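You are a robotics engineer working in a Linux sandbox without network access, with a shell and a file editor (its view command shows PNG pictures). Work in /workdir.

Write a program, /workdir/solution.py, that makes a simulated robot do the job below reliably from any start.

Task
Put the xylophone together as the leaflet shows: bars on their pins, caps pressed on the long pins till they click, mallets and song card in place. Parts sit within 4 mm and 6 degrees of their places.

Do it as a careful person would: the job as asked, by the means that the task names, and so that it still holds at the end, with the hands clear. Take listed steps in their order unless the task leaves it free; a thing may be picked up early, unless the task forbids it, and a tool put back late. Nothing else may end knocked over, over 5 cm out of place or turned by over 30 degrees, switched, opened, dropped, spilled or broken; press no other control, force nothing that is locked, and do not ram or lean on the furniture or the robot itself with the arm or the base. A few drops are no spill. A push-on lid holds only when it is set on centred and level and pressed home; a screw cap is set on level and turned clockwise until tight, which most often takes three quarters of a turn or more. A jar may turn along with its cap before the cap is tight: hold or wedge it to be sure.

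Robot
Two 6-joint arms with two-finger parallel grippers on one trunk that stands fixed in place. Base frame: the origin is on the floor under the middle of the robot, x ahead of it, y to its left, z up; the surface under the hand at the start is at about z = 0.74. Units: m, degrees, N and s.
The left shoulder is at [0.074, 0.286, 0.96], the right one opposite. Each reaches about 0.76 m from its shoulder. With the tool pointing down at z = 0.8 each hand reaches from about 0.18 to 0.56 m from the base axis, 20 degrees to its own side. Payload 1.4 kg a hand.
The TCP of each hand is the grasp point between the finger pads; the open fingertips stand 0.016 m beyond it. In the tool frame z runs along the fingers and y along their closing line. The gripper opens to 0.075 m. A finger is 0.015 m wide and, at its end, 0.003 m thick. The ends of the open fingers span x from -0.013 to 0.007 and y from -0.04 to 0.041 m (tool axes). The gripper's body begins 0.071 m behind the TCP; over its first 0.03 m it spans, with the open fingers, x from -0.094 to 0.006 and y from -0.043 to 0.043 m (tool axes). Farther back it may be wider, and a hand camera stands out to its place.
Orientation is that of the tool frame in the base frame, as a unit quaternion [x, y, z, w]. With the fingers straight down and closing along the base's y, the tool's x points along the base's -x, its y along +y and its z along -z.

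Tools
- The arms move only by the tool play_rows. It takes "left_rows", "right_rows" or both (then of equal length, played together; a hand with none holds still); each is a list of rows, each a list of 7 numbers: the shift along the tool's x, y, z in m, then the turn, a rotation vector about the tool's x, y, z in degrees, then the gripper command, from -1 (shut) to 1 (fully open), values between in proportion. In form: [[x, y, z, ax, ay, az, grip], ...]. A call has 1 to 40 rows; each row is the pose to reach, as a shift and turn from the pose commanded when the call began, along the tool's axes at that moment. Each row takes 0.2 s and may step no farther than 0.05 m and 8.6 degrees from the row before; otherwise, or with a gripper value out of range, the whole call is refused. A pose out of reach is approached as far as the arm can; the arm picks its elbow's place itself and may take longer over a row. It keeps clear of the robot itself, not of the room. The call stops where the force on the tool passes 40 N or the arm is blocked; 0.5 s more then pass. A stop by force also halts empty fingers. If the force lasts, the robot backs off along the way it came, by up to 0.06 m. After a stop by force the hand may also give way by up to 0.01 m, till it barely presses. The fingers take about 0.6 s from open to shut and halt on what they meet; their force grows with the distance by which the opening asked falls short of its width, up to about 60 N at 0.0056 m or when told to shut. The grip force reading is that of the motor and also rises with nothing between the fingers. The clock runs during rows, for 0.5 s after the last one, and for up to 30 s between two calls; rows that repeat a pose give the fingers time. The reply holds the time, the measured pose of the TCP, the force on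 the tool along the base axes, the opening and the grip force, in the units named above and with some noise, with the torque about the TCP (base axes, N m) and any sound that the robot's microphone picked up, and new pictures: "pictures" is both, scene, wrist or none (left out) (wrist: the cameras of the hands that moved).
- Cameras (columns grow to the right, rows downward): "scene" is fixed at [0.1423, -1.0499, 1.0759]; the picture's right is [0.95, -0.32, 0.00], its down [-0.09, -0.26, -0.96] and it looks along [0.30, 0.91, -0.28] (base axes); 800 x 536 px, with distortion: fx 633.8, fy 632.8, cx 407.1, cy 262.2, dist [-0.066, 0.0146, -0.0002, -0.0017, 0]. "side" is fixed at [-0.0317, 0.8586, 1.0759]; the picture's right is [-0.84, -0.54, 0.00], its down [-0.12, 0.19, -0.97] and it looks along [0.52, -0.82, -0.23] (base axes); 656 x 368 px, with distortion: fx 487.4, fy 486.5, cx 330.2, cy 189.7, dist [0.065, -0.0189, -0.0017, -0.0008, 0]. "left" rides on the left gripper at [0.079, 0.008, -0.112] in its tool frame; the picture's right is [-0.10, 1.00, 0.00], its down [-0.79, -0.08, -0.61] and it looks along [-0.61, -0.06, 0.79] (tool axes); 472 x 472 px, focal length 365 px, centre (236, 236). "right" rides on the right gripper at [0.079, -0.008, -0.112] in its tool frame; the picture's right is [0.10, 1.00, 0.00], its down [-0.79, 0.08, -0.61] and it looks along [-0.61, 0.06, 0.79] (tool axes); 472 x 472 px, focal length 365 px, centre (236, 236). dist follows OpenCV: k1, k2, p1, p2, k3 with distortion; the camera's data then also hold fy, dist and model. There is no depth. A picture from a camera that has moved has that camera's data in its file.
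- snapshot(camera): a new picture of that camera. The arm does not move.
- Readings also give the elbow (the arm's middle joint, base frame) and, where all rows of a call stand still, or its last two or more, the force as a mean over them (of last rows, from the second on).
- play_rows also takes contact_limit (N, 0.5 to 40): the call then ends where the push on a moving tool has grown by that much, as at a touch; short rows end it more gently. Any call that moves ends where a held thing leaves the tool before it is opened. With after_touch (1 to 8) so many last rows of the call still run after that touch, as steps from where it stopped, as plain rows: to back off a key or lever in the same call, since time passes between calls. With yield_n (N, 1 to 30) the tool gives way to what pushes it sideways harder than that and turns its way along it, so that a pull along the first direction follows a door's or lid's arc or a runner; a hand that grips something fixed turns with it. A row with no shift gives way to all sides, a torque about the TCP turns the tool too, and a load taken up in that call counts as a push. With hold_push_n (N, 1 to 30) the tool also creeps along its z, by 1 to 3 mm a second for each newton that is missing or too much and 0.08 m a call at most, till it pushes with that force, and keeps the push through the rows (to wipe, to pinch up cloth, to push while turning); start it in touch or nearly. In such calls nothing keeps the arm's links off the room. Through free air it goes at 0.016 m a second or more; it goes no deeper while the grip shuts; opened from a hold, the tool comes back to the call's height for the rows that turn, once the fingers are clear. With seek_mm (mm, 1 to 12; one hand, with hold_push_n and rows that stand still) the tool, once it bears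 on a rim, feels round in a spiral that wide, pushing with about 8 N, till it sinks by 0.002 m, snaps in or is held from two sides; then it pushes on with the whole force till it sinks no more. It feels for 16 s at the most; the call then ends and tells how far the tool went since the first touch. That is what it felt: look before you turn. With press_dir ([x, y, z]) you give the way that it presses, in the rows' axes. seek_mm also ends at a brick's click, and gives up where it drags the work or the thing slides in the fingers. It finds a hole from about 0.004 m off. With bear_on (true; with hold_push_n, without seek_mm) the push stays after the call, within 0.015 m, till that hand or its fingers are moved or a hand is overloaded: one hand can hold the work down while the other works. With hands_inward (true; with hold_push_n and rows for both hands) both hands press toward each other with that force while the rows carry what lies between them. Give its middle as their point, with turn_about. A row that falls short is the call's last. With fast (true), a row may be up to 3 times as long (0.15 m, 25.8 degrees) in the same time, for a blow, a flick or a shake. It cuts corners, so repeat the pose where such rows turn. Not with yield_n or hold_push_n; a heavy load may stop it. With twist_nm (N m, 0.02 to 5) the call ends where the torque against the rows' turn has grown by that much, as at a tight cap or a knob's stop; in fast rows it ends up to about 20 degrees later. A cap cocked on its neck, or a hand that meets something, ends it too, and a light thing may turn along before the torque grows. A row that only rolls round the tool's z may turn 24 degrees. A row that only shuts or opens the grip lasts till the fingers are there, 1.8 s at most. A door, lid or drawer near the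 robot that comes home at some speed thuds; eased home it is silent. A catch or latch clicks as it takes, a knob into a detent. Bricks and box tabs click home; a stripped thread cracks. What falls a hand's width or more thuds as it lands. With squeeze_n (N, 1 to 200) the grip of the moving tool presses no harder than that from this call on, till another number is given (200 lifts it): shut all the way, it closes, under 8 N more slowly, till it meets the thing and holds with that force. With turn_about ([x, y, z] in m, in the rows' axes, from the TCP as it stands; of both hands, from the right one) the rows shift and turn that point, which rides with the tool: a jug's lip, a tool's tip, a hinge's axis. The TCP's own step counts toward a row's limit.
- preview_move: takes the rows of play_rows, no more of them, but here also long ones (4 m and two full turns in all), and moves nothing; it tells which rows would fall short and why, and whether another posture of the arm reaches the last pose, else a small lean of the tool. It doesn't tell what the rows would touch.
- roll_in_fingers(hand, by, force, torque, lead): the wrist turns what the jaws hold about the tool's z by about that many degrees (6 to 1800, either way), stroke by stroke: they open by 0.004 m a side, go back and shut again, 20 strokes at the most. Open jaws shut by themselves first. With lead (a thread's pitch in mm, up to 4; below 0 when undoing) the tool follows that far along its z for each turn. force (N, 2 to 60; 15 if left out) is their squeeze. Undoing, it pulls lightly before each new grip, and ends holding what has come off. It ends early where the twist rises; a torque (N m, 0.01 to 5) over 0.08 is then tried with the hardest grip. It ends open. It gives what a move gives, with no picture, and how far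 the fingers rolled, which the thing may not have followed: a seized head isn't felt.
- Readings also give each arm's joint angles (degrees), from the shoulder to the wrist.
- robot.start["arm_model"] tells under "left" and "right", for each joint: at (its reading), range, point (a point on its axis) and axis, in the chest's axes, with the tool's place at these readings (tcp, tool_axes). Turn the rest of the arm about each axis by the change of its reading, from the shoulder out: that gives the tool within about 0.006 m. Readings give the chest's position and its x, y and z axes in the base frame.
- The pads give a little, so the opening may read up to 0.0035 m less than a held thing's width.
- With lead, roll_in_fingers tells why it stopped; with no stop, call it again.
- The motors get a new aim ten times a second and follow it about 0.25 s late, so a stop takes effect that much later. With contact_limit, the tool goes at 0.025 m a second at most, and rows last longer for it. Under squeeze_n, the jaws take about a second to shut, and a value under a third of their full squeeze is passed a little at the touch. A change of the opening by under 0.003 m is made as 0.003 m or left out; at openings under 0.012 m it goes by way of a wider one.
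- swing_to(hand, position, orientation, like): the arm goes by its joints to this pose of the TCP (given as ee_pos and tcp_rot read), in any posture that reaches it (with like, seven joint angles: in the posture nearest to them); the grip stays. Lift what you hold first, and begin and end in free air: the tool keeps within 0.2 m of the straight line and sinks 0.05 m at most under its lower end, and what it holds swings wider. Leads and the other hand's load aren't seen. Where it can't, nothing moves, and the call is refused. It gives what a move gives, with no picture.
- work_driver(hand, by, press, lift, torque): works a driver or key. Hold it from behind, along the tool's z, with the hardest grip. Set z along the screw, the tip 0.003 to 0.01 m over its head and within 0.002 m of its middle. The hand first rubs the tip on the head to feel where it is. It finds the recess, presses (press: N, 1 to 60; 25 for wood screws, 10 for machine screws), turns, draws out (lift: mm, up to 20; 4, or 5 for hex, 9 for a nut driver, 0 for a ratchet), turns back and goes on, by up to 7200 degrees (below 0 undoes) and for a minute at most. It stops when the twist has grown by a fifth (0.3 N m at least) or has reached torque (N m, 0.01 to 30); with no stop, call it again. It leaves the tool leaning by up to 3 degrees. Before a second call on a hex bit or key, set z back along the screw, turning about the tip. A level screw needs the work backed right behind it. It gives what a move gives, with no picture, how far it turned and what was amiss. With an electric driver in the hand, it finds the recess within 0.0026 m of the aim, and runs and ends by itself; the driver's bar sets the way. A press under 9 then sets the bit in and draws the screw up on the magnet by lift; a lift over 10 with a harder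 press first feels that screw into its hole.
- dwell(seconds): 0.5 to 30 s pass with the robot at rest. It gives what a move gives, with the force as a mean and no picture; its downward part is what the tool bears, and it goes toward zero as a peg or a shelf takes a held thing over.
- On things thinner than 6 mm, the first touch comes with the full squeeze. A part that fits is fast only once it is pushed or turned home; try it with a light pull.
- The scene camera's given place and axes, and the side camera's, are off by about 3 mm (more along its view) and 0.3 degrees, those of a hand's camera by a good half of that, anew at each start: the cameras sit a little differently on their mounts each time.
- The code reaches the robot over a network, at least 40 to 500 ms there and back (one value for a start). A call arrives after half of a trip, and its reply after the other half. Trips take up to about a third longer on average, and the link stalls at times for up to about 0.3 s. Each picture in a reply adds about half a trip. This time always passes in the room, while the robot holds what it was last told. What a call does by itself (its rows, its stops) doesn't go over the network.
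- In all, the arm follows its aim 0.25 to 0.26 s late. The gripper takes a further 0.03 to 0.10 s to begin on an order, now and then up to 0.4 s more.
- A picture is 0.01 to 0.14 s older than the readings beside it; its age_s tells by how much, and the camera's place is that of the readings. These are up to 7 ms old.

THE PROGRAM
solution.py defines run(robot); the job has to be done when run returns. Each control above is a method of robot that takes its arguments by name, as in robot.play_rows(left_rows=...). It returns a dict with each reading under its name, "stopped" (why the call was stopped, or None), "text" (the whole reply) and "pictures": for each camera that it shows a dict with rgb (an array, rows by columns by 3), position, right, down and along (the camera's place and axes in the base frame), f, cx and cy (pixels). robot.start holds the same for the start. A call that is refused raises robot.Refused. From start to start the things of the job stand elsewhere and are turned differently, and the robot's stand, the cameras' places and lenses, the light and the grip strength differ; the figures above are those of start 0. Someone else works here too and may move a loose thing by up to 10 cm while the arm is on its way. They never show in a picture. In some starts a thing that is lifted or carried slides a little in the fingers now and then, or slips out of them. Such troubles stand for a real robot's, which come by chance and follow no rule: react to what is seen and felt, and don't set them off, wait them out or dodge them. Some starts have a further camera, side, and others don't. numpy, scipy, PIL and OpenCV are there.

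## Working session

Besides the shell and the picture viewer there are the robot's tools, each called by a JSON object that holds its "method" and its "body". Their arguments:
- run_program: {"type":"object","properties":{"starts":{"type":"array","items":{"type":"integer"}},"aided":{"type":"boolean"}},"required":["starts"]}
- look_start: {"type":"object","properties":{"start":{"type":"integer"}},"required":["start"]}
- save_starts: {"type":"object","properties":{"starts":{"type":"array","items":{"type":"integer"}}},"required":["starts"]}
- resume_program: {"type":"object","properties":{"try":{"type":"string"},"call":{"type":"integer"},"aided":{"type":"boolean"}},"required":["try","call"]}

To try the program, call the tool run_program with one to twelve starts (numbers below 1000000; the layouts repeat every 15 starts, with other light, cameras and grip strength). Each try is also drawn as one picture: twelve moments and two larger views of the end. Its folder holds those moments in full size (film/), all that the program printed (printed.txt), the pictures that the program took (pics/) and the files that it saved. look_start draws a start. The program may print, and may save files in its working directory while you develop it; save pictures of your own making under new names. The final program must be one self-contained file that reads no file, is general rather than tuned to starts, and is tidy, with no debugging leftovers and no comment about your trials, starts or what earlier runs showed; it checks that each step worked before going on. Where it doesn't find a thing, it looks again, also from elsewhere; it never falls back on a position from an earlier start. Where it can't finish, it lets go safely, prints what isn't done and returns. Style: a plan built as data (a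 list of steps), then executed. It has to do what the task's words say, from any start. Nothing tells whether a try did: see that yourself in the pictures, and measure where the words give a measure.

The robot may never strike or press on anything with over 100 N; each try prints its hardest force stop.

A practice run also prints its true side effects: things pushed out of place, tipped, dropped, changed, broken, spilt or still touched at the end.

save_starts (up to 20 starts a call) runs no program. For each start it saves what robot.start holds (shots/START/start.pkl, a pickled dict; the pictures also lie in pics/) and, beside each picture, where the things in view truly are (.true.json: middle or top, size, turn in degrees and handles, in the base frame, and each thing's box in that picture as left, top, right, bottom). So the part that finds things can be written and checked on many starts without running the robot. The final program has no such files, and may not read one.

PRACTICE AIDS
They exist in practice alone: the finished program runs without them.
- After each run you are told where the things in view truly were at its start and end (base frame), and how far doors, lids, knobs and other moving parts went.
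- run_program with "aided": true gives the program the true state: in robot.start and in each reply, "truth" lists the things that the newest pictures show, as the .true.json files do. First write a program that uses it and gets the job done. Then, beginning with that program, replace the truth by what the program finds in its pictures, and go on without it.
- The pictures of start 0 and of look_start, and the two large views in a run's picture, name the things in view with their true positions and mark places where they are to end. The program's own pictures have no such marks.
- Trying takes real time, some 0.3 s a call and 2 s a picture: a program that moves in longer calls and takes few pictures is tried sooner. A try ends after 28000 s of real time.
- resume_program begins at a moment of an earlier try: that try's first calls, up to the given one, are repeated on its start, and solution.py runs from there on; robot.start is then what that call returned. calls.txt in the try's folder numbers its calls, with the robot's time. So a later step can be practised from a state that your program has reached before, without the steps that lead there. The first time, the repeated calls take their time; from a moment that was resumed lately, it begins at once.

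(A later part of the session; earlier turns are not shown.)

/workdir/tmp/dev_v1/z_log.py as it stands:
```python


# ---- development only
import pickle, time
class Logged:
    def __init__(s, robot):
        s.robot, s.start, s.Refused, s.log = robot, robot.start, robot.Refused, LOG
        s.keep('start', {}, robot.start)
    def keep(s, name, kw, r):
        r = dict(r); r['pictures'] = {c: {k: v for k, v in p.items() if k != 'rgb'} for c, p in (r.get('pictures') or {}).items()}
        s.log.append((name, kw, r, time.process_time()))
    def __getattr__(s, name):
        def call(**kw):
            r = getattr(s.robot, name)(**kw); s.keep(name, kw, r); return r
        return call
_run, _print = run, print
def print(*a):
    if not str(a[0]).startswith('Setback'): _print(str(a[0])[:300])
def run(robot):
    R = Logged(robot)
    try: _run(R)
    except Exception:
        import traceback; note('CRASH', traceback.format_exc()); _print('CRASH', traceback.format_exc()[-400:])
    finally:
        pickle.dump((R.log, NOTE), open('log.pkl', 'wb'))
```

```bash
cd /workdir; cat dev/f_plan.py
```

```text
# ----------------------------------------------------------------------------- planning grasps and paths

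WIDTH = {"bar": BAR_WIDTH, "cap": 2 * CAP_RADIUS, "mallet": 2 * HANDLE_RADIUS, "card": 2 * CARD_HALF[1], "frame": 0.016}
TURNS = {kind: np.array([pose(rz(a)) for a in range(0, 360, step)])
         for kind, step in (("bar", 180), ("cap", 15), ("mallet", 360), ("card", 180), ("frame", 360))}
SIDE_GAPS = (0.012, 0.008, 0.0045, 0.003)
PARK = {hand: pose(tool_rot(30 * s, 0), (0.27, 0.45 * s, 0.98)) for hand, s in SIDE.items()}
TRUNK = Thing("trunk", "fixture", [Box((0, 0, 0.826), (0.18, 0.45, 0.045)), Box((0, 0, 1.2), (0.07, 0.07, 0.4))]
              + [Box(p - 0.03 * UP, (0.06, 0.06, 0.09)) for p in PAN_AXIS.values()])
TRUNK.T = np.eye(4)


@lru_cache(maxsize=32)
def hand_spheres(opening):
    """Spheres, as centre and radius in the tool frame, that stand for the fingers, the gripper and the wrist."""
    rows = [(0.088, 0, -0.122, 0.021), (0.055, 0, -0.115, 0.018), (0.025, 0, -0.11, 0.018)]
    rows += [(-0.044, 0, z, 0.045) for z in (-0.12, -0.16, -0.2, -0.24)]
    rows += [(x, y, -0.08, 0.018) for x in np.linspace(-0.078, -0.01, 4) for y in (-0.03, 0, 0.03)]
    for z in (0.016, 0.011, 0.005, -0.002, -0.01, -0.02, -0.03, -0.041, -0.052):
        back = np.interp(z, (-0.052, -0.03, 0.016), (-0.094, -0.05, -0.006))
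        thick = np.interp(z, (-0.06, -0.008, 0.016), (0.029, 0.008, 0.003))
        rows += [(x, s * (opening / 2 + y), z, 0) for x in np.linspace(back, 0.006, 3 + (z < 0) + (z < -0.025))
                 for y in (0, thick) for s in (-1, 1)]
    return np.array(rows, float)


def thing_spheres(thing, T=np.eye(4)):
    """Points all over a thing, as spheres without radius; of the frame, over its board."""
    points = [apply(box.T, np.stack(np.meshgrid(*[np.linspace(-h, h, int(h / 0.005) + 2) for h in box.half]), -1).reshape(-1, 3))
              for box in thing.boxes[:1 if thing.kind == "frame" else None]]
    return np.pad(apply(T, np.concatenate(points)), ((0, 0), (0, 1)))


def gaps(spheres, poses, things, limit=0.025):
    """The distance, up to the limit, from the spheres in each pose to each thing and, last, to the table."""
    P = np.einsum("nij,mj->nmi", poses[:, :3, :3], spheres[:, :3]) + poses[:, None, :3, 3]
    result = np.full((len(poses), len(things) + 1), limit)
    result[:, -1] = np.minimum((P[..., 2] - spheres[:, 3]).min(1) - TABLE, limit)
    low, high = (P - spheres[:, 3:]).min(1), (P + spheres[:, 3:]).max(1)
    for k, thing in enumerate(things):
        corners = apply(thing.T, np.concatenate([box.corners for box in thing.boxes]))
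        least, most = corners.min(0) - limit, corners.max(0) + limit
        rows = np.flatnonzero(((high > least) & (low < most)).all(1))
        n, m = np.nonzero(((P[rows] + spheres[:, 3:] > least) & (P[rows] - spheres[:, 3:] < most)).all(-1))
        if len(n):
            local = apply(inv(thing.T), P[rows[n], m])
            np.minimum.at(result[:, k], rows[n], np.min([box.distance(local) for box in thing.boxes], 0) - spheres[m, 3])
    return result


def lifted(poses, heights):
    """The poses at each of these heights above themselves."""
    return np.concatenate([poses + np.outer((0, 0, h, 0), (0, 0, 0, 1)) for h in heights])


def fingertip_pose(point, heading, tilt):
    """The tool pose whose lowest fingertip edge is as high as the point, with the middle of the pads over it."""
    R = tool_rot(heading, tilt)
    middle = R @ (0.006 * tilt / 45, 0, 0.016)
    lowest = min((R @ (x, 0, 0.016))[2] for x in (-0.006, 0.006))
    return pose(R, np.array(point) - (middle[0], middle[1], lowest))


def lowest_tip(R):
    """The lowest point of the shut fingertips, in the tool frame."""
    corners = np.array([(x, y, 0.016) for x in (-0.006, 0.006) for y in (-0.003, 0.003)])
    return corners[corners @ R[2] < (corners @ R[2]).min() + 0.0005].mean(0)


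class Grasps:
    """The ways to hold a thing: tool poses in its axes, how awkward each is, and which suit fine work."""

    def __init__(self, thing):
        if thing.kind == "bar":
            spots = [((x * thing.boxes[0].half[0], 0, 0.0015), 0, 2 * x * x) for x in (0, -0.3, 0.3, -0.6, 0.6, -0.88, 0.88)]
        elif thing.kind == "cap":
            spots = [((0, 0, 0.0025), 0, 0)]
        elif thing.kind == "mallet":
            spots = [((x, 0, -0.004), heading, 200 * (x + 0.065) ** 2) for heading in (0, 180)
                     for x in (-0.033, -0.05, -0.065, -0.08, -0.1, -0.13)]
        elif thing.kind == "card":
            spots = [((x, 0, 0.048), 0, 400 * x * x) for x in (0, -0.02, 0.02, -0.038, 0.038)]
        else:
            spots = [(apply(rail.T, (u, 0, -0.003)), yaw_of(rail.T) + heading, 0) for rail in thing.boxes[1:3]
                     for u in np.linspace(-0.12, 0.12, 7) for heading in (0, 180)]
            spots += [((u, CRADLES_V, 0.017), heading, 0) for u in CRADLES_U for heading in (-90, 90)]
            spots += [(SLOT + (u, 0, 0.003), heading, 1) for u in (-0.025, 0.025) for heading in (0, 180)]
        rows = [(fingertip_pose(point, heading, tilt), cost + ((tilt - 8) / 25) ** 2, tilt)
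                for point, heading, cost in spots for tilt in (-20, -10, 0, 10, 20, 30, 38, 45, 51)]
        self.poses, self.cost, tilt = map(np.array, zip(*rows))
        self.fine_cost = np.where((tilt <= 30) & (self.cost < 2) | (thing.kind == "card"), self.cost, np.inf)


class Move:
    """One carry: the arm takes the thing, turned by turn, with the tool at grasp, and brings it to the goal."""

    def __init__(self, arm, thing, grasp, turn, goal, opening, cost):
        self.arm, self.thing, self.grasp, self.turn, self.goal = arm, thing, grasp, turn, goal
        self.opening, self.cost = opening, cost
        self.poses, self.path = np.array([thing.T @ turn, goal]) @ grasp, goal[None]


class Stroke:
    """The shut fingertips draw a thing over the table: the tool goes through poses, and the thing along its path."""

    def __init__(self, arm, thing, poses, path, hooked):
        self.arm, self.thing, self.poses, self.path, self.hooked = arm, thing, poses, path, hooked
        self.opening = 0.0


def ways_to_draw(thing, inward):
    """Paths on which a thing can be drawn inward, each with the places for the fingertip, and whether it hooks.

    Hooked from behind one end, a long thing swings about the other. Pressed on from above, a thing slides along.
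    """
    T, along, ways = thing.T, unit(thing.T[:3, 0] * (1, 1, 0)), []
    box = thing.boxes[-1]
    ends = [apply(T @ box.T, (s * (box.half[0] - 0.015), 0, 0)) for s in (-1, 1)]
    for end, pivot in (ends, ends[::-1]) if thing.kind != "cap" else ():
        across = unit(np.cross(UP, end - pivot))
        sense = np.sign(across @ inward)
        tips = [(end - sense * across * (box.half[1] + d)) * (1, 1, 0) + TABLE * UP for d in (0.012, 0.018, 0.026)]
        ways += [([pose(rz(sense * a), pivot) @ pose(p=-pivot) @ T for a in range(0, last + 1, 10)], tips, True)
                 for last in (30, 40, 50, 60, 70)]
    top = UP * box.half[2]
    tips = ([apply(T, (0, 0, CAP_HEIGHT)) - 0.009 * inward] if thing.kind == "cap"
            else [p + top + 0.4 * box.half[1] * np.cross(UP, along) * (np.cross(UP, along) @ inward)
                  for p in (np.mean(ends, 0), *ends)])
    for way in [rz(a) @ inward for a in range(-60, 61, 15)]:
        if thing.kind != "mallet" or abs(way @ along) > 0.95:
            ways += [([shifted(T, way * d) for d in np.arange(0, last, 0.01)], tips, False) for last in (0.035, 0.055, 0.085)]
    return [(np.array(path), tips, hooked) for path, tips, hooked in ways]


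class Planner:
    """reserved marks table cells to keep free; home is where the frame is to go, if it has yet to.

    shunned lists the moves that have failed, so that another try goes about it in another way.
    """

    def __init__(self, scene, arms):
        self.scene, self.arms, self.home = scene, arms, None
        self.grasps = {thing: Grasps(thing) for thing in scene.things if thing.kind in WIDTH}
        self.reserved, self.shunned = np.zeros(GRID_SHAPE, bool), []

    def obstacles(self, *left_out):
        return self.scene.known(*left_out) + [TRUNK]

    def goal_of(self, thing, place=None):
        return (self.scene.frame.T if self.home is None else self.home) @ seat_of(thing, place)

    def strain(self, arm, poses):
        """How awkward these tool poses are for an arm; infinite where it cannot take them."""
        q = inverse(arm.hand, inv(arm.foot()) @ poses) - arm.bend(np.array([0, 50, 65, 45, 90, 0.0]), 0.0)
        room, elbow = margin(q), np.nan_to_num(q[..., 2])
        cost = ramp(room, 20, 5) + 3 * ramp(elbow, 65, 30) ** 2 + ((np.nan_to_num(q[..., 4]) - 90) / 60) ** 2
        cost += 2 * ramp(poses[..., 0, 3], 0.28, 0.2) * (poses[..., 2, 3] < 0.85)
        for T in (T for move in self.shunned if move.arm is arm for T in move.poses[[0, -1]]):
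            cost += 0.6 * (norm((poses - T)[..., :3, 3]) < 0.012) * (norm((poses - T)[..., :3, :3]).max(-1) < 0.15)
        return np.where((room > 5) & (elbow > 30) & (poses[..., 1, 3] * SIDE[arm.hand] > -0.25), cost, np.inf)

    def reach(self, arm, thing, T):
        """The strain of each grasp on a thing at T, or at a stack of poses, for each of its like turns."""
        return self.strain(arm, (T[..., None, :, :] @ TURNS[thing.kind])[..., None, :, :] @ self.grasps[thing].poses)

    def room(self, thing, poses, others):
        """For tool poses at a thing: the best opening, and the gaps that it leaves to each obstacle.

        The fingertips may touch the table, or what a mallet lies on.
        """
        found, heights = [], (0.0035 * (thing.kind == "mallet"), 0.012, 0.03)
        for side in SIDE_GAPS:
            near = gaps(hand_spheres(WIDTH[thing.kind] + 2 * side), lifted(poses, heights), others, side)
            near = near.reshape(3, len(poses), -1).min(0)
            near[:, -1] = np.where(near[:, -1] > -0.001, side, near[:, -1])
            found.append(near)
        best = np.argmax(np.min(found, -1) - 1e-6 * np.arange(len(found))[:, None], 0)
        return WIDTH[thing.kind] + 2 * np.array(SIDE_GAPS)[best], np.array(found)[best, np.arange(len(poses))]

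    def can_press(self, arm, T):
        """Whether the aim that presses hard at this tool pose stays off the trunk, as the arm demands."""
        aim = arm.aim_for(arm.angles(T), force=(0, 0, -28))
        return gaps(hand_spheres(WIDTH["cap"]), forward(arm.hand, aim)[None], [TRUNK])[0, 0] > -0.008

    def options(self, arm, thing, T, others):
        """For each grasp on a thing at T: its cost with the best turn, that turn, and the opening."""
        cost = self.reach(arm, thing, T)
        openings, ok = np.zeros(cost.shape), np.isfinite(cost)
        if ok.any():
            poses = (T @ TURNS[thing.kind])[:, None] @ self.grasps[thing].poses
            openings[ok], near = self.room(thing, poses[ok], others)
            camera = poses[ok][:, 2] @ (0.088, 0, -0.122, 1) - TABLE
            fits = (near > [0.0005 if t.loose else 0.002 for t in others] + [0.002]).all(1) & (camera > 0.027)
            cost[ok] += np.where(fits, 5 * ramp(near.min(1), 0.009, 0) ** 2, np.inf)
            if thing.kind == "cap" and T[2, 3] > TABLE + FELT_TOP and T[0, 3] < 0.34:
                cost[ok] += [0 if self.can_press(arm, tool) else np.inf for tool in poses[ok]]
        best = cost.argmin(0)
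        return cost.min(0), TURNS[thing.kind][best], openings[best, np.arange(len(best))]

    def lying_on(self, thing):
        def height(t):
            return (t.T @ t.boxes[-1].T)[2, 3]

        loose = [t for t in self.scene.known(thing) if t.loose and not t.lost and height(t) > height(thing)]
        near = gaps(thing_spheres(thing), lifted(thing.T[None], np.arange(0.006, 0.03, 0.003)), loose, 0.001).min(0)
        return [t for t, gap in zip(loose, near) if gap < -0.0025]

    def carry(self, thing, goal, costs=None, others=None, start=None):
        """The best single carry to the goal, or None. Without other costs for the grasps, it is one for fine work."""
        costs, start = self.grasps[thing].fine_cost if costs is None else costs, thing.T if start is None else start
        others, moves = others or self.obstacles(thing), []
        for arm in self.arms:
            if np.isfinite(self.reach(arm, thing, start).min(0) + self.reach(arm, thing, goal).min(0) + costs).any():
                (take, turn, opening), (put, end, _) = (self.options(arm, thing, T, others) for T in (start, goal))
                k = np.argmin(take + put + costs)
                moves.append(Move(arm, thing, self.grasps[thing].poses[k], turn[k], goal @ end[k], opening[k],
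                                  take[k] + put[k] + costs[k]))
        return min((move for move in moves if np.isfinite(move.cost)), key=lambda move: move.cost, default=None)

    def free_spots(self, thing, others):
        """Poses in which the thing could lie on the table, and what the lack of room costs at each."""
        room = cv2.distanceTransform(np.uint8(~(self.scene.taken(others) | self.reserved)), cv2.DIST_L2, 5) * CELL
        lying = pose(ry(-2), (0.066, 0, BALL_RADIUS)) if thing.kind == "mallet" else np.eye(4)
        yaws = {"bar": range(0, 180, 30), "mallet": range(0, 360, 30)}.get(thing.kind, (0,))
        spots = np.array([flat(x, y, yaw) @ lying for x in np.arange(0.24, 0.6, 0.025)
                          for y in np.arange(-0.4, 0.63, 0.025) for yaw in yaws])
        points = np.einsum("nij,mj->nmi", spots[:, :2, :3], thing_spheres(thing)[:, :3]) + spots[:, None, :2, 3]
        cells = np.clip(np.round((points - GRID_ORIGIN) / CELL).astype(int), 0, np.array(GRID_SHAPE[::-1]) - 1)
        room = room[cells[..., 1], cells[..., 0]].min(1)
        ok = (room > 0.012) & (points[..., 1].min(1) > -0.43) & (points[..., 0].min(1) > 0.19)
        return spots[ok], 3 * ramp(room[ok], 0.045, 0.012) ** 2

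    def relay(self, thing, goal, others):
        """A carry to a free spot from which one more carry takes the thing to its goal, or None.

        For a thing that must leave its place, or is hard to take there, any spot that is easy to reach will do.
        """
        grasps, (spots, cramp) = self.grasps[thing], self.free_spots(thing, others)
        here, first, second, ease = [], [], [], []
        for arm in self.arms:
            there = self.reach(arm, thing, spots).min(1)
            here.append(grasps.cost + self.options(arm, thing, thing.T, others)[0])
            first.append((there + here[-1]).min(1))
            second.append((there + grasps.fine_cost + self.options(arm, thing, goal, others)[0]).min(1))
            ease.append((there + grasps.cost).min(1))
        cost = np.min(first, 0) + cramp + 2 * norm(spots[:, :2, 3] - thing.T[:2, 3])
        must = (footprint(thing) & self.reserved).any() or np.min(here) > 2
        for onward, costs in ((True, cost + np.min(second, 0)), (False, cost + np.min(ease, 0)))[:1 + must]:
            ranks = np.unique(np.geomspace(1, np.isfinite(costs).sum() + 1, 80).astype(int))[:-1] - 1
            for k in np.argsort(costs)[ranks]:
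                if not onward or self.carry(thing, goal, None, others, spots[k]):
                    move = self.carry(thing, spots[k], grasps.cost, others)
                    if move:
                        return move
        return None

    def suits(self, arm, goals):
        """For each of these poses, whether the thing in the hand can be brought there as it is held."""
        poses = goals @ inv(arm.hold)
        return np.isfinite(self.strain(arm, poses)) & (self.room(arm.held, poses, self.obstacles(arm.held))[1].min(1) > 0.001)

    def set_down(self, arm):
        """A free spot for the thing in the hand, however it is held."""
        thing = arm.held
        spots, cramp = self.free_spots(thing, self.obstacles(thing))
        spots, cramp = (spots[:, None] @ TURNS[thing.kind]).reshape(-1, 4, 4), np.repeat(cramp, len(TURNS[thing.kind]))
        poses = spots @ inv(arm.hold)
        best = spots[np.argsort(self.strain(arm, poses) + cramp + 5 * norm((poses - arm.T)[:, :2, 3]))[:200]]
        return best[np.argmax(self.suits(arm, best))]

    def hardness(self, thing, T, others):
        """How hard it is to take a thing at T; where that cannot be done, it grows with the distance."""
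        cost = min((self.options(arm, thing, T, others)[0] + self.grasps[thing].cost).min() for arm in self.arms)
        nearest = min(norm((apply(T, thing.boxes[-1].corners) - foot)[:, :2]).min() for foot in PAN_AXIS.values())
        return min(cost, 100 * nearest)

    def rake(self, thing, others, crowded=False):
        """A stroke that makes a thing easier to take and keeps clear of the others, or None.

        Loose things count as a hindrance to taking it only where it is crowded.
        """
        arm = min(self.arms, key=lambda arm: norm(PAN_AXIS[arm.hand] - thing.T[:3, 3]))
        inward = unit((PAN_AXIS[arm.hand] - thing.T[:3, 3]) * (1, 1, 0))
        fixed, body, hand = [t for t in others if crowded or not t.loose], thing_spheres(thing), hand_spheres(0)
        now, ways = self.hardness(thing, thing.T, fixed), []
        for path, tips, hooked in ways_to_draw(thing, inward) if now > 20 else ():
            near = gaps(body, path, others, 0.015)[:, :-1]
            if (near >= np.minimum(near[0] - 0.001, 0.008)).all():
                then = self.hardness(thing, path[-1], fixed)
                ways += [(then + 0.15 * len(path) + 100 * (0.015 - near[-1].min()), path, tips, hooked)] * int(then < now - 2)
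        bearing = np.degrees(np.arctan2(-inward[1], -inward[0]))
        shapes = [(tool_rot(bearing + turn, tilt) @ rz(roll), abs(turn) / 50 + tilt / 30 + abs(roll) / 60)
                  for turn in (0, -25, 25) for tilt in (20, 32, 43, 50, 58, 65) for roll in (0, -40, 40, -70, 70)]
        for _, path, tips, hooked in sorted(ways, key=lambda way: way[0]):
            poses = np.array([[pose(R, apply(T @ inv(path[0]), tip) - R @ lowest_tip(R)) for T in path]
                              for tip in tips for R, _ in shapes])
            cost = self.strain(arm, poses).max(1) + np.tile([cost for _, cost in shapes], len(tips))
            for k in np.argsort(cost)[:np.isfinite(cost).sum()]:
                if (gaps(hand, poses[k], others)[:, :-1].min() > 0.006 and gaps(hand[hand[:, 2] < -0.04], poses[k], []).min() > 0.007
                        and (not hooked or gaps(hand, poses[k, :1], [thing])[0, 0] > 0.003)):
                    return Stroke(arm, thing, poses[k], path, hooked)
        return None

    def advance(self, thing, goal, waiting=()):
        """The next move toward having a thing where one carry takes it to its goal. What is in the way goes first."""
        others = self.obstacles(thing)
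        loose = [t for t in others if t.loose and t not in waiting]
        fixed = [t for t in others if t not in loose]
        needed, in_the_way = footprint(thing, 0.04), self.lying_on(thing)
        if not in_the_way:
            move = thing.loose and (self.relay(thing, goal, others) or self.rake(thing, others))
            if move:
                return move
            move = self.carry(thing, goal, None, fixed) or thing.loose and (self.relay(thing, goal, fixed) or self.rake(thing, fixed))
            if not move:
                return None
            near = np.r_[gaps(hand_spheres(move.opening), move.poses, loose), gaps(thing_spheres(thing), move.path, loose)]
            in_the_way = [loose[k] for k in np.argsort(near.min(0)[:-1]) if near[:, k].min() < 0.015]
            needed |= np.any([footprint(thing, 0.02, T) for T in move.path]
                             + [norm(CELLS - apply(T, (0.04, 0, -0.06))[:2]) < 0.08 for T in move.poses], 0)
        before, self.reserved = self.reserved, self.reserved | needed
        moves = (self.advance(t, self.goal_of(t), (*waiting, thing)) for t in in_the_way if t not in waiting)
        move = next(filter(None, moves), None)
        self.reserved = before
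        return move

    def loosen(self, thing, goal):
        """The last resort for a thing that others hem in: it is taken from under them, or they are drawn apart."""
        loose = [t for t in self.scene.known() if t.loose]
        near = gaps(thing_spheres(thing), thing.T[None], loose)[0, :-1]
        strokes = (self.rake(loose[k], self.obstacles(loose[k]), True) for k in np.argsort(near) if near[k] < 0.02)
        return thing.loose and self.relay(thing, goal, self.obstacles(thing)) or next(filter(None, strokes), None)

    def next_move(self, wishes):
        """A move toward one of these wishes, each a thing and its goal, or None."""
        moves = (plan(thing, goal) for plan in (self.advance, self.loosen) for thing, goal in wishes)
        return next(filter(None, moves), None)

    def tow(self, goal):
        """A carry that slides the frame to the goal by a rail, a cradle or the slot, pulling as nearly in line as can be."""
        frame = self.scene.frame
        way, places = unit(goal[:3, 3] - frame.T[:3, 3]) @ frame.T[:3, :3], self.grasps[frame].poses[:, :3, 3]
        costs = self.grasps[frame].fine_cost + 30 * np.abs(np.cross(places, way)[:, 2]) - 5 * places @ way
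        others = self.obstacles(frame)
        _, near = self.room(frame, frame.T @ self.grasps[frame].poses, others)
        return self.carry(frame, goal, np.where(near.min(1) > 0.002, costs, np.inf), [t for t in others if t.seat is None])

    def best_home(self):
        """Where the frame should stand for the arms to work on all of it, and the path there."""
        frame, card, others = self.scene.frame, self.scene.card, self.obstacles(self.scene.frame)
        poses = np.array([frame.T] + [pose(frame.T[:3, :3], (x, y, TABLE))
                                      for x in np.arange(0.31, 0.56, 0.02) for y in np.arange(-0.16, 0.3, 0.02)])
        distance = norm(poses[:, :2, 3] - frame.T[:2, 3])
        cost = 25 * distance + 3 * (distance > 0)
        for thing in self.scene.parts:
            if thing.seat is None and thing.T is not None:
                cost += 15 * ramp((poses @ seat_of(thing))[:, 0, 3], 0.26, 0.22) * (thing.kind != "mallet")
                there = np.array([self.reach(arm, thing, poses @ seat_of(thing)).min(1) + self.grasps[thing].fine_cost
                                  for arm in self.arms])
                if thing.kind == "card":
                    here = np.array([self.options(arm, thing, thing.T, self.obstacles(thing))[0] for arm in self.arms])
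                    cost += 2 * np.minimum((there + here[:, None]).min((0, 2)), 30)
                else:
                    own = np.argmin([norm(PAN_AXIS[arm.hand] - thing.T[:3, 3]) for arm in self.arms])
                    cost += np.minimum(np.minimum(there[own], there[1 - own] + 2 * (thing.kind == "bar")).min(1), 25)
        others = [t for t in others if t.seat is None]
        loose, board = np.array([t.loose for t in others]), thing_spheres(frame)[::3]

        def hitch(T):
            fixed = [t for t in others if not t.loose and t is not card]
            return 20 * (card in others and not self.carry(card, T @ seat_of(card), None, fixed))

        best = (cost[0] + hitch(poses[0]), poses[:1])
        for k in np.argsort(cost):
            if cost[k] < best[0]:
                path = np.linspace(frame.T, poses[k], int(distance[k] / 0.025) + 2)
                near = gaps(board, path, others)[:, :-1]
                touched = (near < np.minimum(near[0] - 0.002, 0.02)).any(0)
                total = cost[k] + 2 * touched.sum() + hitch(poses[k])
                if not touched[~loose].any() and total < best[0] and self.tow(poses[k]):
                    best = (total, path)
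        return best[1]

    def route(self, arm, goal):
        """The corners, in joint angles, of the lowest path to the goal that keeps well clear of all things."""
        spheres = hand_spheres(max(arm.opening, 0.0375 * (arm.grip + 1)))
        if arm.held:
            spheres = np.r_[spheres, thing_spheres(arm.held, arm.hold)]
        ends, others, routes = (arm.T, arm.tool(goal)), self.obstacles(arm.held), []
        for level, pull in ((0, 0), (0.82, 0), (0.84, 0), (0.86, 0), (0.89, 0), (0.86, 0.07), (0.89, 0.07), (0.93, 0),
                            (0.93, 0.07), (0.93, 0.15), (0.98, 0.15), (0.95, -0.07)):
            tops = [arm.raised(T, max(level - T[2, 3], 0), 0.0) for T in ends]
            corners = [arm.q] + [arm.angles(T) for T in (tops[0], *(arm.raised(T, 0, pull) for T in tops), tops[1])] + [goal]
            if not margin(np.array(corners[1:-1])).min() > 0:
                continue
            poses = np.array([arm.tool(q) for a, b in zip(corners, corners[1:])
                              for q in np.linspace(a, b, int(2.5 * arm.rows_between(a, b)) + 2)[1:]])
            from_ends = np.min([norm((poses - T)[:, :2, 3]) + 0.1 * norm((poses - T)[:, :3, 0]) for T in ends], 0)
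            spare = (gaps(spheres, poses, others).min(1) - np.minimum(0.016, from_ends)).min()
            routes.append((min(spare, 0), -len(routes), corners[1:]))
            if spare >= 0:
                break
        if not routes or max(routes)[0] < -0.012:
            raise Setback(f"the {arm.hand} arm finds no free path")
        return max(routes)[2]
```

```bash
cd /workdir; cat dev/g_skills.py dev/h_run.py dev/y_note.py dev/z_log.py
```

```text
# ----------------------------------------------------------------------------- the work

# Places of the left hand, as x, y, z, heading and tilt, from which its camera covers its half of the table.
SURVEY = [(0.21, 0.53, 0.97, -5, -5), (0.26, 0.42, 0.95, -5, 20), (0.32, 0.48, 0.96, -70, -5), (0.38, 0.6, 0.98, -70, -20),
          (0.49, 0.52, 0.93, -10, 20), (0.52, 0.47, 0.95, 30, 20), (0.54, 0.41, 0.94, 5, 20), (0.54, 0.29, 0.94, -20, 20),
          (0.52, 0.18, 0.92, -20, 20), (0.46, 0.16, 0.95, -90, 15), (0.26, 0.25, 0.98, -45, 5), (0.37, 0.1, 1.01, 85, -20),
          (0.21, 0.03, 0.93, 20, 20)]
# How far over its seat a part first meets the frame, and how hard the fingers hold it.
ENTRY = {"bar": LONG_PIN_TOP - FELT_TOP, "cap": LONG_PIN_TOP - CAP_SEAT, "mallet": 0.0097, "card": 0.0137}
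SQUEEZE = {"bar": 200, "cap": 45, "mallet": 200, "card": 35, "frame": 200}
PRESSES = (8, 13, 18, 23, 28, 32)
# Offsets in mm, along and across the hand's heading, for one try after another at seating a part.
NUDGES = [(0, 0), (0, 0), (1.5, 0), (-1.5, 0), (0, 1.2), (0, -1.2), (3, 0), (-3, 0)]
NEARBY = np.array([0.003, 0.003, 0.0012, 0.004, 0.004, 0.02])
FRAME_NEARBY = np.array([0.002, 0.002, 0.001, 0.003, 0.003, 0.008])
IN_HAND = np.array([0.002, 0.0015, 0.0015, 0.015, 0.03, 0.02])
SLID = np.array([0.005, 0.0015, 0.005, 0.03, 0.2, 0.03])
PAD = np.array([0, 0, 0.012])
mm = lambda T: (vector6(T) * [1e3, 1e3, 1e3, 57.3, 57.3, 57.3]).round(1)  # dev
fs = lambda f: f and f'{f.seen}/{f.share:.2f}{"" if f.by_colour else "c"}({f.fine[0]}/{f.fine[1]})'  # dev


class Worker:
    def __init__(self, robot):
        self.arms = [Arm(robot, hand) for hand in SIDE]
        self.scene = Scene()
        self.planner = Planner(self.scene, self.arms)
        self.busy, self.move = None, None

    # Getting about and looking

    def use(self, arm):
        """Gets the other arm out of the way."""
        other = self.busy
        if other not in (None, arm):
            self.travel(other, PARK[other.hand])
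        self.busy = arm

    def travel(self, arm, T):
        self.use(arm)
        if not arm.in_step:
            arm.swing(arm.q)
        arm.follow(self.planner.route(arm, arm.angles(T)))

    def sweep(self):
        """Pictures of the whole table."""
        looks = []
        self.use(None)
        for arm in self.arms:
            s, self.busy = SIDE[arm.hand], arm
            arm.grip = arm.grip if arm.held else -0.8
            for x, y, z, heading, tilt in SURVEY:
                arm.follow([inverse(arm.hand, pose(tool_rot(s * heading, tilt), (x, s * y, z)))])
                looks.append(arm.look())
            self.use(None)
        return looks

    def look_at(self, arm, point, distances, count):
        """Pictures of a point, from places as unlike as can be."""
        sight = apply(MOUNT[arm.hand], np.outer(distances, unit(np.array([0, -0.3, 1]))))
        poses = np.array([pose(R, point - R @ s) for s in sight for heading in range(-130, 131, 26)
                          for R in (tool_rot(heading, tilt, lean) for tilt in (-15, 5, 25) for lean in (-20, 0, 20))])
        poses = poses[(self.planner.strain(arm, poses) < 1.6) & (poses[:, 2, 3] > 0.86) & (poses[:, 0, 3] < 0.6)]
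        if len(poses):
            poses = poses[gaps(hand_spheres(0.075), poses, self.planner.obstacles(arm.held), 0.04).min(1) > 0.035]
        q, looks = inverse(arm.hand, poses) * (2, 2, 2, 2, 2, 1), []
        chosen = [np.argmin(norm(q - arm.q * (2, 2, 2, 2, 2, 1)))] if len(poses) else []
        while len(chosen) < min(count, len(q)):
            chosen.append(np.argmax(norm(q[:, None] - q[chosen]).min(1)))
        for k in sorted(chosen, key=lambda k: q[k, 5] * np.sign(-arm.q[5])):
            arm.grip = arm.grip if arm.held else -0.8
            self.travel(arm, poses[k])
            looks.append(arm.look())
        return looks

    def find(self, thing):
        """Looks for a lost thing round where it last was, and then everywhere. Tells whether it was found."""
        looks = []
        if thing.T is not None:
            near = np.r_[thing.T[:2, 3], TABLE]
            for arm in sorted(self.arms, key=lambda arm: norm(PAN_AXIS[arm.hand] - near)):
                looks += self.look_at(arm, near, (0.28, 0.36, 0.44), 3)
                if looks and self.scene.locate(thing, looks):
                    note('found', thing.name, thing.T[:3, 3], round(yaw_of(thing.T)), thing.score)
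                    return True
        if not self.scene.locate(thing, looks + self.sweep()) and thing.loose:
            thing.T = None
        note('found by sweep' if not thing.lost else 'NOT FOUND', thing.name, thing.T is not None and thing.T[:3, 3], thing.score)
        return not thing.lost

    def sight(self, thing, look):
        """Corrects the pose of a thing that the hand is about to touch."""
        fit = recognise(look, thing, thing.T, NEARBY, self.scene.in_front(thing))
        note('sight', thing.name, fs(fit), fit and mm(inv(thing.T) @ fit.T))
        if not fit:
            thing.lose()
            raise Setback(f"the {thing.name} is not where it was")
        change = vector6(inv(thing.T) @ fit.T)
        self.scene.place(thing, fit.T)
        if norm(change[:3]) > 0.007 or norm(change[3:]) > 0.09:
            raise Setback(f"the {thing.name} has shifted")

    def sight_held(self, arm, look, goal):
        """Corrects the pose of the thing in the hand, and makes sure that it can still be brought to the goal."""
        thing, tool, A = arm.held, look.camera @ inv(arm.mount()), adjoint(inv(arm.first_hold) @ pose(p=PAD))
        if not arm.grips(thing):
            raise Setback(f"the {thing.name} has slipped out")
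        firm, slid = (recognise(look, thing, tool @ arm.first_hold, A @ np.diag(s ** 2) @ A.T) for s in (IN_HAND, SLID))
        note('held', thing.name, *[x for f in (firm, slid) for x in (fs(f), f and mm(pose(p=-PAD) @ inv(tool) @ f.T @ inv(arm.first_hold) @ pose(p=PAD)))])
        if slid and slid.share > 0.1 + (firm.share if firm else 0.5):
            arm.hold = arm.first_hold = inv(tool) @ slid.T
            note('SLID', thing.name)
            if not self.planner.suits(arm, goal[None])[0]:
                raise Setback(f"the {thing.name} has slid too far in the fingers")
        elif firm:
            arm.hold = inv(tool) @ firm.T
        thing.T = tool @ arm.hold

    def sight_base(self, base, look, T):
        """The pose, near T, of the frame or the stand as this picture shows it."""
        held = [arm.held for arm in self.arms if arm.held]
        fit = fit_thing(look, base, T, FRAME_NEARBY, (10, 5, 3, 2), self.scene.in_front(base) + held)
        note('base', fs(fit), fit and mm(inv(T) @ fit.T))
        if not fit or fit.share < 0.4:
            base.lose()
            raise Setback(f"the {base.name} is not where it was")
        return fit.T

    def offsets(self, thing, looks):
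        """How far the middle of a seated part lies from its place, and how it is turned, in each picture that shows it."""
        found, middle = [], thing.boxes[-1].T
        for look in looks:
            T = self.sight_base(self.scene.frame, look, self.scene.frame.T) @ thing.seat
            fit = recognise(look, thing, T, NEARBY, self.scene.in_front(thing))
            note('SEATED', thing.name, fs(fit), fit and mm(inv(T @ middle) @ fit.T @ middle))
            found += [vector6(inv(T @ middle) @ fit.T @ middle)] if fit else []
        return found

    def inspect(self, thing):
        """Looks whether a part lies in its seat. One that does not is loose again."""
        def in_place(offset):
            return norm(offset[:3]) < 0.003 and norm(offset[3:]) < 0.09

        arm, middle = self.busy or self.arms[0], thing.boxes[-1].T
        found = self.offsets(thing, [arm.look()]) if thing.kind == "bar" else []
        if not (found and in_place(found[0])):
            found += self.offsets(thing, self.look_at(arm, (thing.T @ middle)[:3, 3], (0.21, 0.25), 3))
        if not found and thing.kind != "bar": return note('UNSEEN', thing.name)  # dev
        if not found:
            thing.lose()
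            raise Setback(f"the {thing.name} is not in its seat")
        if not in_place(np.median(found, 0)):
            thing.T, thing.seat = thing.T @ middle @ step6(np.median(found, 0)) @ inv(middle), None
            raise Setback(f"the {thing.name} does not lie right in its seat")

    # Handling things

    def grasp(self, move):
        arm, thing, self.move = move.arm, move.thing, move
        note('GRASP', thing.name, arm.hand, thing.T[:3, 3], 'tilt', round(np.degrees(np.arccos(-move.poses[0][2, 2]))), 'cost', round(move.cost, 1), 'to', move.goal[:3, 3])
        self.use(arm)
        arm.grip = move.opening / 0.0375 - 1
        self.travel(arm, arm.raised(move.poses[0], 0.05))
        self.sight(thing, arm.look())
        thing.T = thing.T @ move.turn
        goal = thing.T @ move.grasp
        arm.glide(shifted(goal, UP * 0.025), rest=0)
        arm.glide(shifted(goal, UP * 0.006), step=0.005)
        arm.poise(goal, PAD, 0.0015)
        arm.lower(arm.landing(goal, PAD)[0][1])
        arm.set_grip(0, squeeze_n=SQUEEZE[thing.kind])
        note('shut', arm.opening, mm(inv(goal) @ arm.T))
        if not arm.grips(thing):
            arm.set_grip(move.opening)
            thing.lose()
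            raise Setback(f"the fingers missed the {thing.name}")
        arm.held, arm.hold = thing, inv(arm.T) @ thing.T
        arm.first_hold = arm.hold

    def take(self, move):
        self.grasp(move)
        self.sight_held(move.arm, move.arm.look(), move.goal)
        move.arm.rise(0.05)

    def release(self, arm):
        """Eases off, opens the fingers as far as there is room, and lifts the hand."""
        opening = self.planner.room(arm.held, arm.T[None], self.planner.obstacles(arm.held))[0][0]
        arm.set_grip(0)
        arm.set_grip(opening)
        arm.held = None
        arm.rise(0.05)

    def put(self, arm, goal):
        """Lays the thing in the hand on the table."""
        thing = arm.held
        self.travel(arm, arm.raised(goal @ inv(arm.hold), 0.03))
        self.sight_held(arm, arm.look(), goal)
        arm.glide(shifted(goal, UP * 0.005) @ inv(arm.hold), step=0.006, rest=0)
        arm.glide(goal @ inv(arm.hold), (0, 0, -2.5), step=0.003)
        note('PUT', thing.name, mm(inv(goal) @ arm.T @ arm.hold))
        thing.T = shifted(goal, (arm.T @ arm.hold - goal)[:3, 3] * (1, 1, 0))
        self.release(arm)

    def line_up(self, arm, base, F, seat, nudge):
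        """Looks and trims in turn till the thing in the hand will land on its seat. Gives the base's pose as seen."""
        turn_tolerance = 3.0 if arm.held.kind == "cap" else 0.5
        for _ in range(4):
            look = arm.look()
            self.sight_held(arm, look, F @ seat)
            F = self.sight_base(base, look, F)
            T = shifted(F @ seat, UP * ENTRY[arm.held.kind] + nudge) @ inv(arm.hold)
            lack, miss, turn, _ = arm.landing(T, arm.hold[:3, 3])
            note('line', round(miss * 1e3, 2), round(turn, 2), round(lack[1], 2))
            if miss < 0.0009 and turn < 1.4 * turn_tolerance and lack[1] > 0.1:
                break
            arm.poise(T, arm.hold[:3, 3], 0.0006, turn_tolerance)
        arm.lower(arm.landing(T, arm.hold[:3, 3])[0][1] + 0.5, 1)
        return F

    def insert(self, arm, base, seat):
        """Lowers the thing in the hand into its seat on the base, gently at first. Gives the base's pose as seen."""
        thing, F, depth = arm.held, levelled(base.T), ENTRY[arm.held.kind]
        self.travel(arm, arm.raised(F @ seat @ inv(arm.hold), depth + 0.025))
        look = arm.look()
        self.sight_held(arm, look, F @ seat)
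        F = self.sight_base(base, look, F)
        for along, across in NUDGES:
            arm.glide(shifted(F @ seat, UP * (depth + 0.007)) @ inv(arm.hold), step=0.005)
            heading = unit(-arm.T[:3, 0] * (1, 1, 0))
            nudge = 0.001 * (along * heading + across * np.cross(UP, heading))
            F = self.line_up(arm, base, F, seat, nudge)
            note('lowered', mm(inv(F @ seat) @ arm.T @ arm.hold))
            for height, force in ((depth - 0.007, 1.5), (0, 3)):
                arm.glide(shifted(F @ seat, UP * height + nudge) @ inv(arm.hold), (0, 0, -force), step=0.003, rest=2)
                lack = (inv(F @ seat) @ arm.T @ arm.hold)[2, 3]
                note('TRY', thing.name, (along, across), force, mm(inv(F @ seat) @ arm.T @ arm.hold))
                if lack > max(height + 0.0035, 0.0055):
                    break
            else:
                return F
            note('MISS', thing.name); arm.look()  # dev
            arm.glide(shifted(arm.T, UP * (depth + 0.007 - lack)), step=0.004, rest=0)
        raise Setback(f"the {thing.name} does not go into its seat")

    def press_home(self, arm, T):
        """Presses the cap in the hand down, harder and harder, till it clicks."""
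        with suppress(Setback):
            for force in PRESSES:
                if "snap" not in arm.heard:
                    arm.glide(T @ inv(arm.hold), (0, 0, -force), step=0.003, rest=2)
                    note('press', force, arm.heard, mm(inv(T) @ arm.T @ arm.hold))
        if "snap" not in arm.heard:
            raise Setback(f"the {arm.held.name} does not click")

    def seat(self, move):
        """Puts the thing in the hand into its place on the frame."""
        arm, thing, frame = move.arm, move.thing, self.scene.frame
        seat, arm.heard = inv(frame.T) @ move.goal, ""
        F = self.insert(arm, frame, seat)
        if thing.kind == "cap":
            self.press_home(arm, F @ seat)
        thing.seat = seat
        self.scene.place(frame, levelled(F))
        self.release(arm)

    def draw(self, stroke):
        """Draws a thing nearer with the shut fingertips."""
        arm, thing, before, self.move = stroke.arm, stroke.thing, stroke.thing.T, stroke
        note('STROKE', thing.name, arm.hand, 'hook' if stroke.hooked else 'press', thing.T[:3, 3], round(yaw_of(thing.T)), '->', stroke.path[-1][:3, 3], round(yaw_of(stroke.path[-1])))
        self.use(arm)
        arm.grip = -1.0
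        self.travel(arm, arm.raised(stroke.poses[0], 0.045))
        self.sight(thing, arm.look())
        poses, press = [shifted(T, (thing.T - before)[:3, 3]) for T in stroke.poses], 2.5 if stroke.hooked else 4.5
        arm.glide(shifted(poses[0], UP * 0.02), rest=0)
        arm.glide(shifted(poses[0], UP * 0.004), step=0.004)
        arm.glide(poses[0], (0, 0, -press), step=0.002)
        note('down', mm(inv(poses[0]) @ arm.T), (arm.T - poses[0])[:3, 3])
        thing.T = stroke.path[-1]
        thing.lose()
        for before, T in zip(poses, poses[1:]):
            arm.glide(T, press * (0.7 * unit((T - before)[:3, 3]) - UP), step=0.005, rest=0)
        note('end', (arm.T - poses[-1])[:3, 3])
        arm.rise(0.05)
        self.find(thing)

    def tow(self, move):
        """Slides the frame over the table, and finds it again."""
        arm, frame = move.arm, move.thing
        self.grasp(move)
        goal = move.goal @ inv(arm.hold)
        pull = 6 * unit((goal - arm.T)[:3, 3] * (1, 1, 0))
        for _ in range(3):
            arm.glide(goal, pull, np.cross((move.goal - goal)[:3, 3], pull) * UP)
            lag = (goal - arm.T)[:3, 3] * (1, 1, 0)
            note('towed', pull, mm(inv(move.goal) @ arm.T @ arm.hold))
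            if lag @ unit(pull) < 0.008:
                break
            pull += 150 * lag
        self.scene.place(frame, levelled(arm.T @ arm.hold))
        frame.lose()
        self.release(arm)
        if not self.find(frame) or norm((frame.T - move.goal)[:2, 3]) > 0.03:
            raise Setback("the frame did not come along")
        note('frame now', mm(inv(move.goal) @ frame.T))

    def make_way(self, wishes):
        """Makes one move toward one of these wishes. Tells whether there was one."""
        move = self.planner.next_move(wishes)
        if isinstance(move, Stroke):
            self.draw(move)
        elif move:
            self.take(move)
            self.put(move.arm, move.goal)
        return move is not None

    # After a setback

    def back_off(self):
        """Lets go of what is not to be lifted or has slipped out, and lifts the hand clear."""
        arm, scene = self.busy, self.scene
        thing = arm.held
        if thing:
            arm.set_grip(0)
        if thing and (thing is scene.frame or thing.seat is not None or not arm.grips(thing)):
            if thing.seat is None:
                scene.place(thing, levelled(arm.T @ arm.hold))
                thing.lose()
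                note('LET GO', thing.name, (arm.T @ arm.hold)[:3, 3], arm.opening)
            arm.held = None
            arm.set_grip(arm.opening + 0.016)
        if arm.T[2, 3] < TABLE + 0.11:
            arm.rise(0.05)

    def empty_hands(self):
        scene = self.scene
        for arm in self.arms:
            if arm.held is scene.card:
                self.insert(arm, scene.stand, flat(0, 0, 180 * (arm.T[:3, 0] @ scene.stand.T[:3, 0] > 0), 0.006))
                self.release(arm)
            elif arm.held:
                self.put(arm, self.planner.set_down(arm))

    def recover(self, thorough):
        """Gets the hands free and finds what is lost. To be thorough, it looks over the whole table again."""
        scene = self.scene
        self.planner.shunned += [self.move] * (self.move is not None)
        self.move = None
        if self.busy:
            self.back_off()
        if thorough:
            scene.locate_all(self.sweep())
        for thing in scene.known():
            if thing.lost and not self.find(thing) and thing is scene.frame:
                raise Setback("the frame is nowhere to be seen")
        self.empty_hands()

    # The steps of the plan

    def survey(self):
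        for arm in self.arms[::-1]:
            arm.swing(arm.angles(PARK[arm.hand]))
        looks, scene = self.sweep(), self.scene
        scene.sketch(self.arms, looks)
        if scene.frame.lost:
            raise Setback("the frame is nowhere to be seen")
        for arm in self.arms:
            looks += self.look_at(arm, scene.frame.T[:3, 3], (0.27, 0.34, 0.42), 6)
        scene.calibrate_finely(self.arms, looks)
        scene.locate_all(looks)
        note('missing', [t.name for t in scene.things if t.lost])

    def settle_frame(self):
        """Clears a way and slides the frame to where the arms reach its free places. Tells whether it had to."""
        scene, planner, frame = self.scene, self.planner, self.scene.frame
        path = planner.best_home()
        note('HOME', frame.T[:3, 3], round(yaw_of(frame.T)), path[-1][:3, 3])
        if len(path) == 1:
            return False
        way = np.any([footprint(frame, 0.018, T) for T in path], 0)
        planner.home, planner.reserved = path[-1], way
        try:
            for _ in range(20):
                lying = [t for t in scene.known() if t.loose and (footprint(t) & way & ~footprint(frame, 0.018)).any()]
                if not self.make_way([(thing, planner.goal_of(thing)) for thing in lying]):
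                    break
        finally:
            planner.home, planner.reserved = None, np.zeros_like(way)
        move = not lying and planner.tow(path[-1])
        if not move:
            raise Setback("there is no way to slide the frame")
        self.tow(move)
        return True

    def install(self, kind, place):
        """Brings a part of this kind to the place with this number, and checks that it sits there."""
        planner = self.planner
        parts = [t for t in self.scene.parts if t.kind == kind and (kind != "bar" or t.index == place)]
        for _ in range(14):
            for part in parts:
                if part.seat is not None and norm((part.seat - seat_of(part, place))[:3, 3]) < 0.01:
                    return kind == "cap" or self.inspect(part)
            free = [t for t in parts if t.seat is None]
            if all(t.lost for t in free) and not self.find(free[0]):
                raise Setback(f"the {free[0].name} is nowhere to be seen")
            wishes = [(t, planner.goal_of(t, place)) for t in free if not t.lost]
            moves = [planner.carry(t, goal) for t, goal in wishes if not planner.lying_on(t)]
            if any(moves):
                move = min(filter(None, moves), key=lambda move: move.cost)
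                self.take(move)
                self.seat(move)
            elif not self.make_way(wishes) and not self.settle_frame():
                break
        raise Setback(f"there is no way to bring a {kind} to its place")

    def withdraw(self):
        if self.busy:
            self.back_off()
        self.empty_hands()
        self.use(None)


# ----------------------------------------------------------------------------- the plan

PLAN = ([("look over the table", Worker.survey, ()), ("bring the frame within reach", Worker.settle_frame, ())]
        + [(f"put the {colour} bar on its pins", Worker.install, ("bar", i)) for i, colour in enumerate(COLOURS)]
        + [(f"press a cap on the {colour} bar's long pin", Worker.install, ("cap", i)) for i, colour in enumerate(COLOURS)]
        + [(f"lay the {which} mallet in its cradles", Worker.install, ("mallet", i)) for i, which in enumerate(("first", "second"))]
        + [("stand the song card in its slot", Worker.install, ("card", 0))])
TRIES = 9


def carry_out(worker, robot, words, skill, arguments):
    """Tries a step till it works, and tells whether it did."""
    worker.planner.shunned = []
    for attempt in range(TRIES):
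        try:
            if attempt:
                worker.recover(thorough=attempt % 3 == 0)
            skill(worker, *arguments)
            return True
        except (Setback, robot.Refused) as setback:
            note('SETBACK', words, setback)
            print(f"Setback: {setback}.")
    return False


def run(robot):
    worker, steps = Worker(robot), list(PLAN)
    while steps and carry_out(worker, robot, *steps[0]):
        save_state(worker, steps[0][0])  # dev
        steps.pop(0)
    save_state(worker, 'end')  # dev
    carry_out(worker, robot, "take the hands away", Worker.withdraw, ())
    print("Not done: " + "; ".join(words for words, _, _ in steps) + "." if steps else "The xylophone is put together.")

LOG, NOTE = [], []
def note(*a):
    a = [str(x) if isinstance(x, Exception) else x for x in a]; NOTE.append((len(LOG) - 1, *a))
    if LOG and a[0] != 'state':
        with open('notes.txt', 'a') as f: f.write(f'{len(LOG) - 1} ' + ' '.join(map(str, a)) + '\n')
np.set_printoptions(precision=4, suppress=True, linewidth=170)
def save_state(w, tag='', *more):
    import pickle, copy
    robot = w.arms[0].robot
    for a in w.arms: a.robot = None
    note('saved', tag, round(max(a.reply.get('clock', 0) for a in w.arms)))
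    d = {'arms': [{k: v for k, v in a.__dict__.items() if k not in ('reply', 'held')} | {'held': a.held and a.held.name} for a in w.arms],
         'things': {t.name: (t.T, t.seat, t.lost) for t in w.scene.things}, 'busy': w.busy and w.busy.hand, 'extra': {k: v for k, v in w.__dict__.items() if k not in ('arms', 'scene', 'planner', 'busy', 'move')}}
    pickle.dump(d, open(f'state_{len(LOG) - 1}.pkl', 'wb'))
    for a in w.arms: a.robot = robot
def load_state(w, d):
    robot = w.arms[0].robot; by = {t.name: t for t in w.scene.things}
    for a, v in zip(w.arms, d['arms']):
        a.__dict__.update(v); a.robot = robot; a.held = by.get(v['held'])
        if d['busy'] == a.hand: w.busy = a
    for n, v in d['things'].items(): by[n].T, by[n].seat, by[n].lost = v[0], v[1], v[2] if isinstance(v[2], bool) else v[0] is None
    w.__dict__.update(d['extra'])
def resume(robot, path):
    import pickle
    w = Worker(robot); load_state(w, pickle.load(open('/workdir/runs/' + path + '.pkl', 'rb'))); return w


# ---- development only
import pickle, time, gzip
class Logged:
    def __init__(s, robot):
        s.robot, s.start, s.Refused, s.log = robot, robot.start, robot.Refused, LOG
        s.keep('start', {}, robot.start)
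    def keep(s, name, kw, r):
        r = dict(r); r['pictures'] = {c: {k: v for k, v in p.items() if k != 'rgb'} for c, p in (r.get('pictures') or {}).items()}
        t = r.get('text', ''); r['text'] = '\n'.join(l for l in t.split('\n') if not l.startswith(('left_', 'right_', 'chest', 'clock')) and 'joints allow' not in l)
        kw = {k: np.float32(v) if k.endswith('_rows') else v for k, v in kw.items()}
        s.log.append((name, kw, r, time.process_time()))
        if r.get('stopped') or (r.get('heard') and r['heard'] != 'snap'): note('EVENT', r.get('stopped'), r.get('heard'))
    def __getattr__(s, name):
        def call(**kw):
            r = getattr(s.robot, name)(**kw); s.keep(name, kw, r); return r
        return call
_run, _print, _fit = run, print, fit_thing
def print(*a):
    if not str(a[0]).startswith('Setback'): _print(str(a[0])[:100])
def fit_thing(look, thing, T, spread, reaches=(10, 5, 3), others=(), by_colour=True):
    if reaches in ((14, 7, 4, 3), (10, 5, 3, 2)) or thing.kind == 'cap' and reaches == (3, 2):
        NOTE.append((len(LOG) - 1, 'fit', thing.name, T, spread, {o.name: o.T for o in others}, look.camera, look.q, look.slack))
    return _fit(look, thing, T, spread, reaches, others, by_colour)
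def run(robot):
    R = Logged(robot)
    try: _run(R)
    except Exception:
        import traceback; note('CRASH', traceback.format_exc()); _print('CRASH', traceback.format_exc()[-300:])
    finally:
        with gzip.open('log.pkl.gz', 'wb') as f: pickle.dump((R.log, NOTE), f)
```

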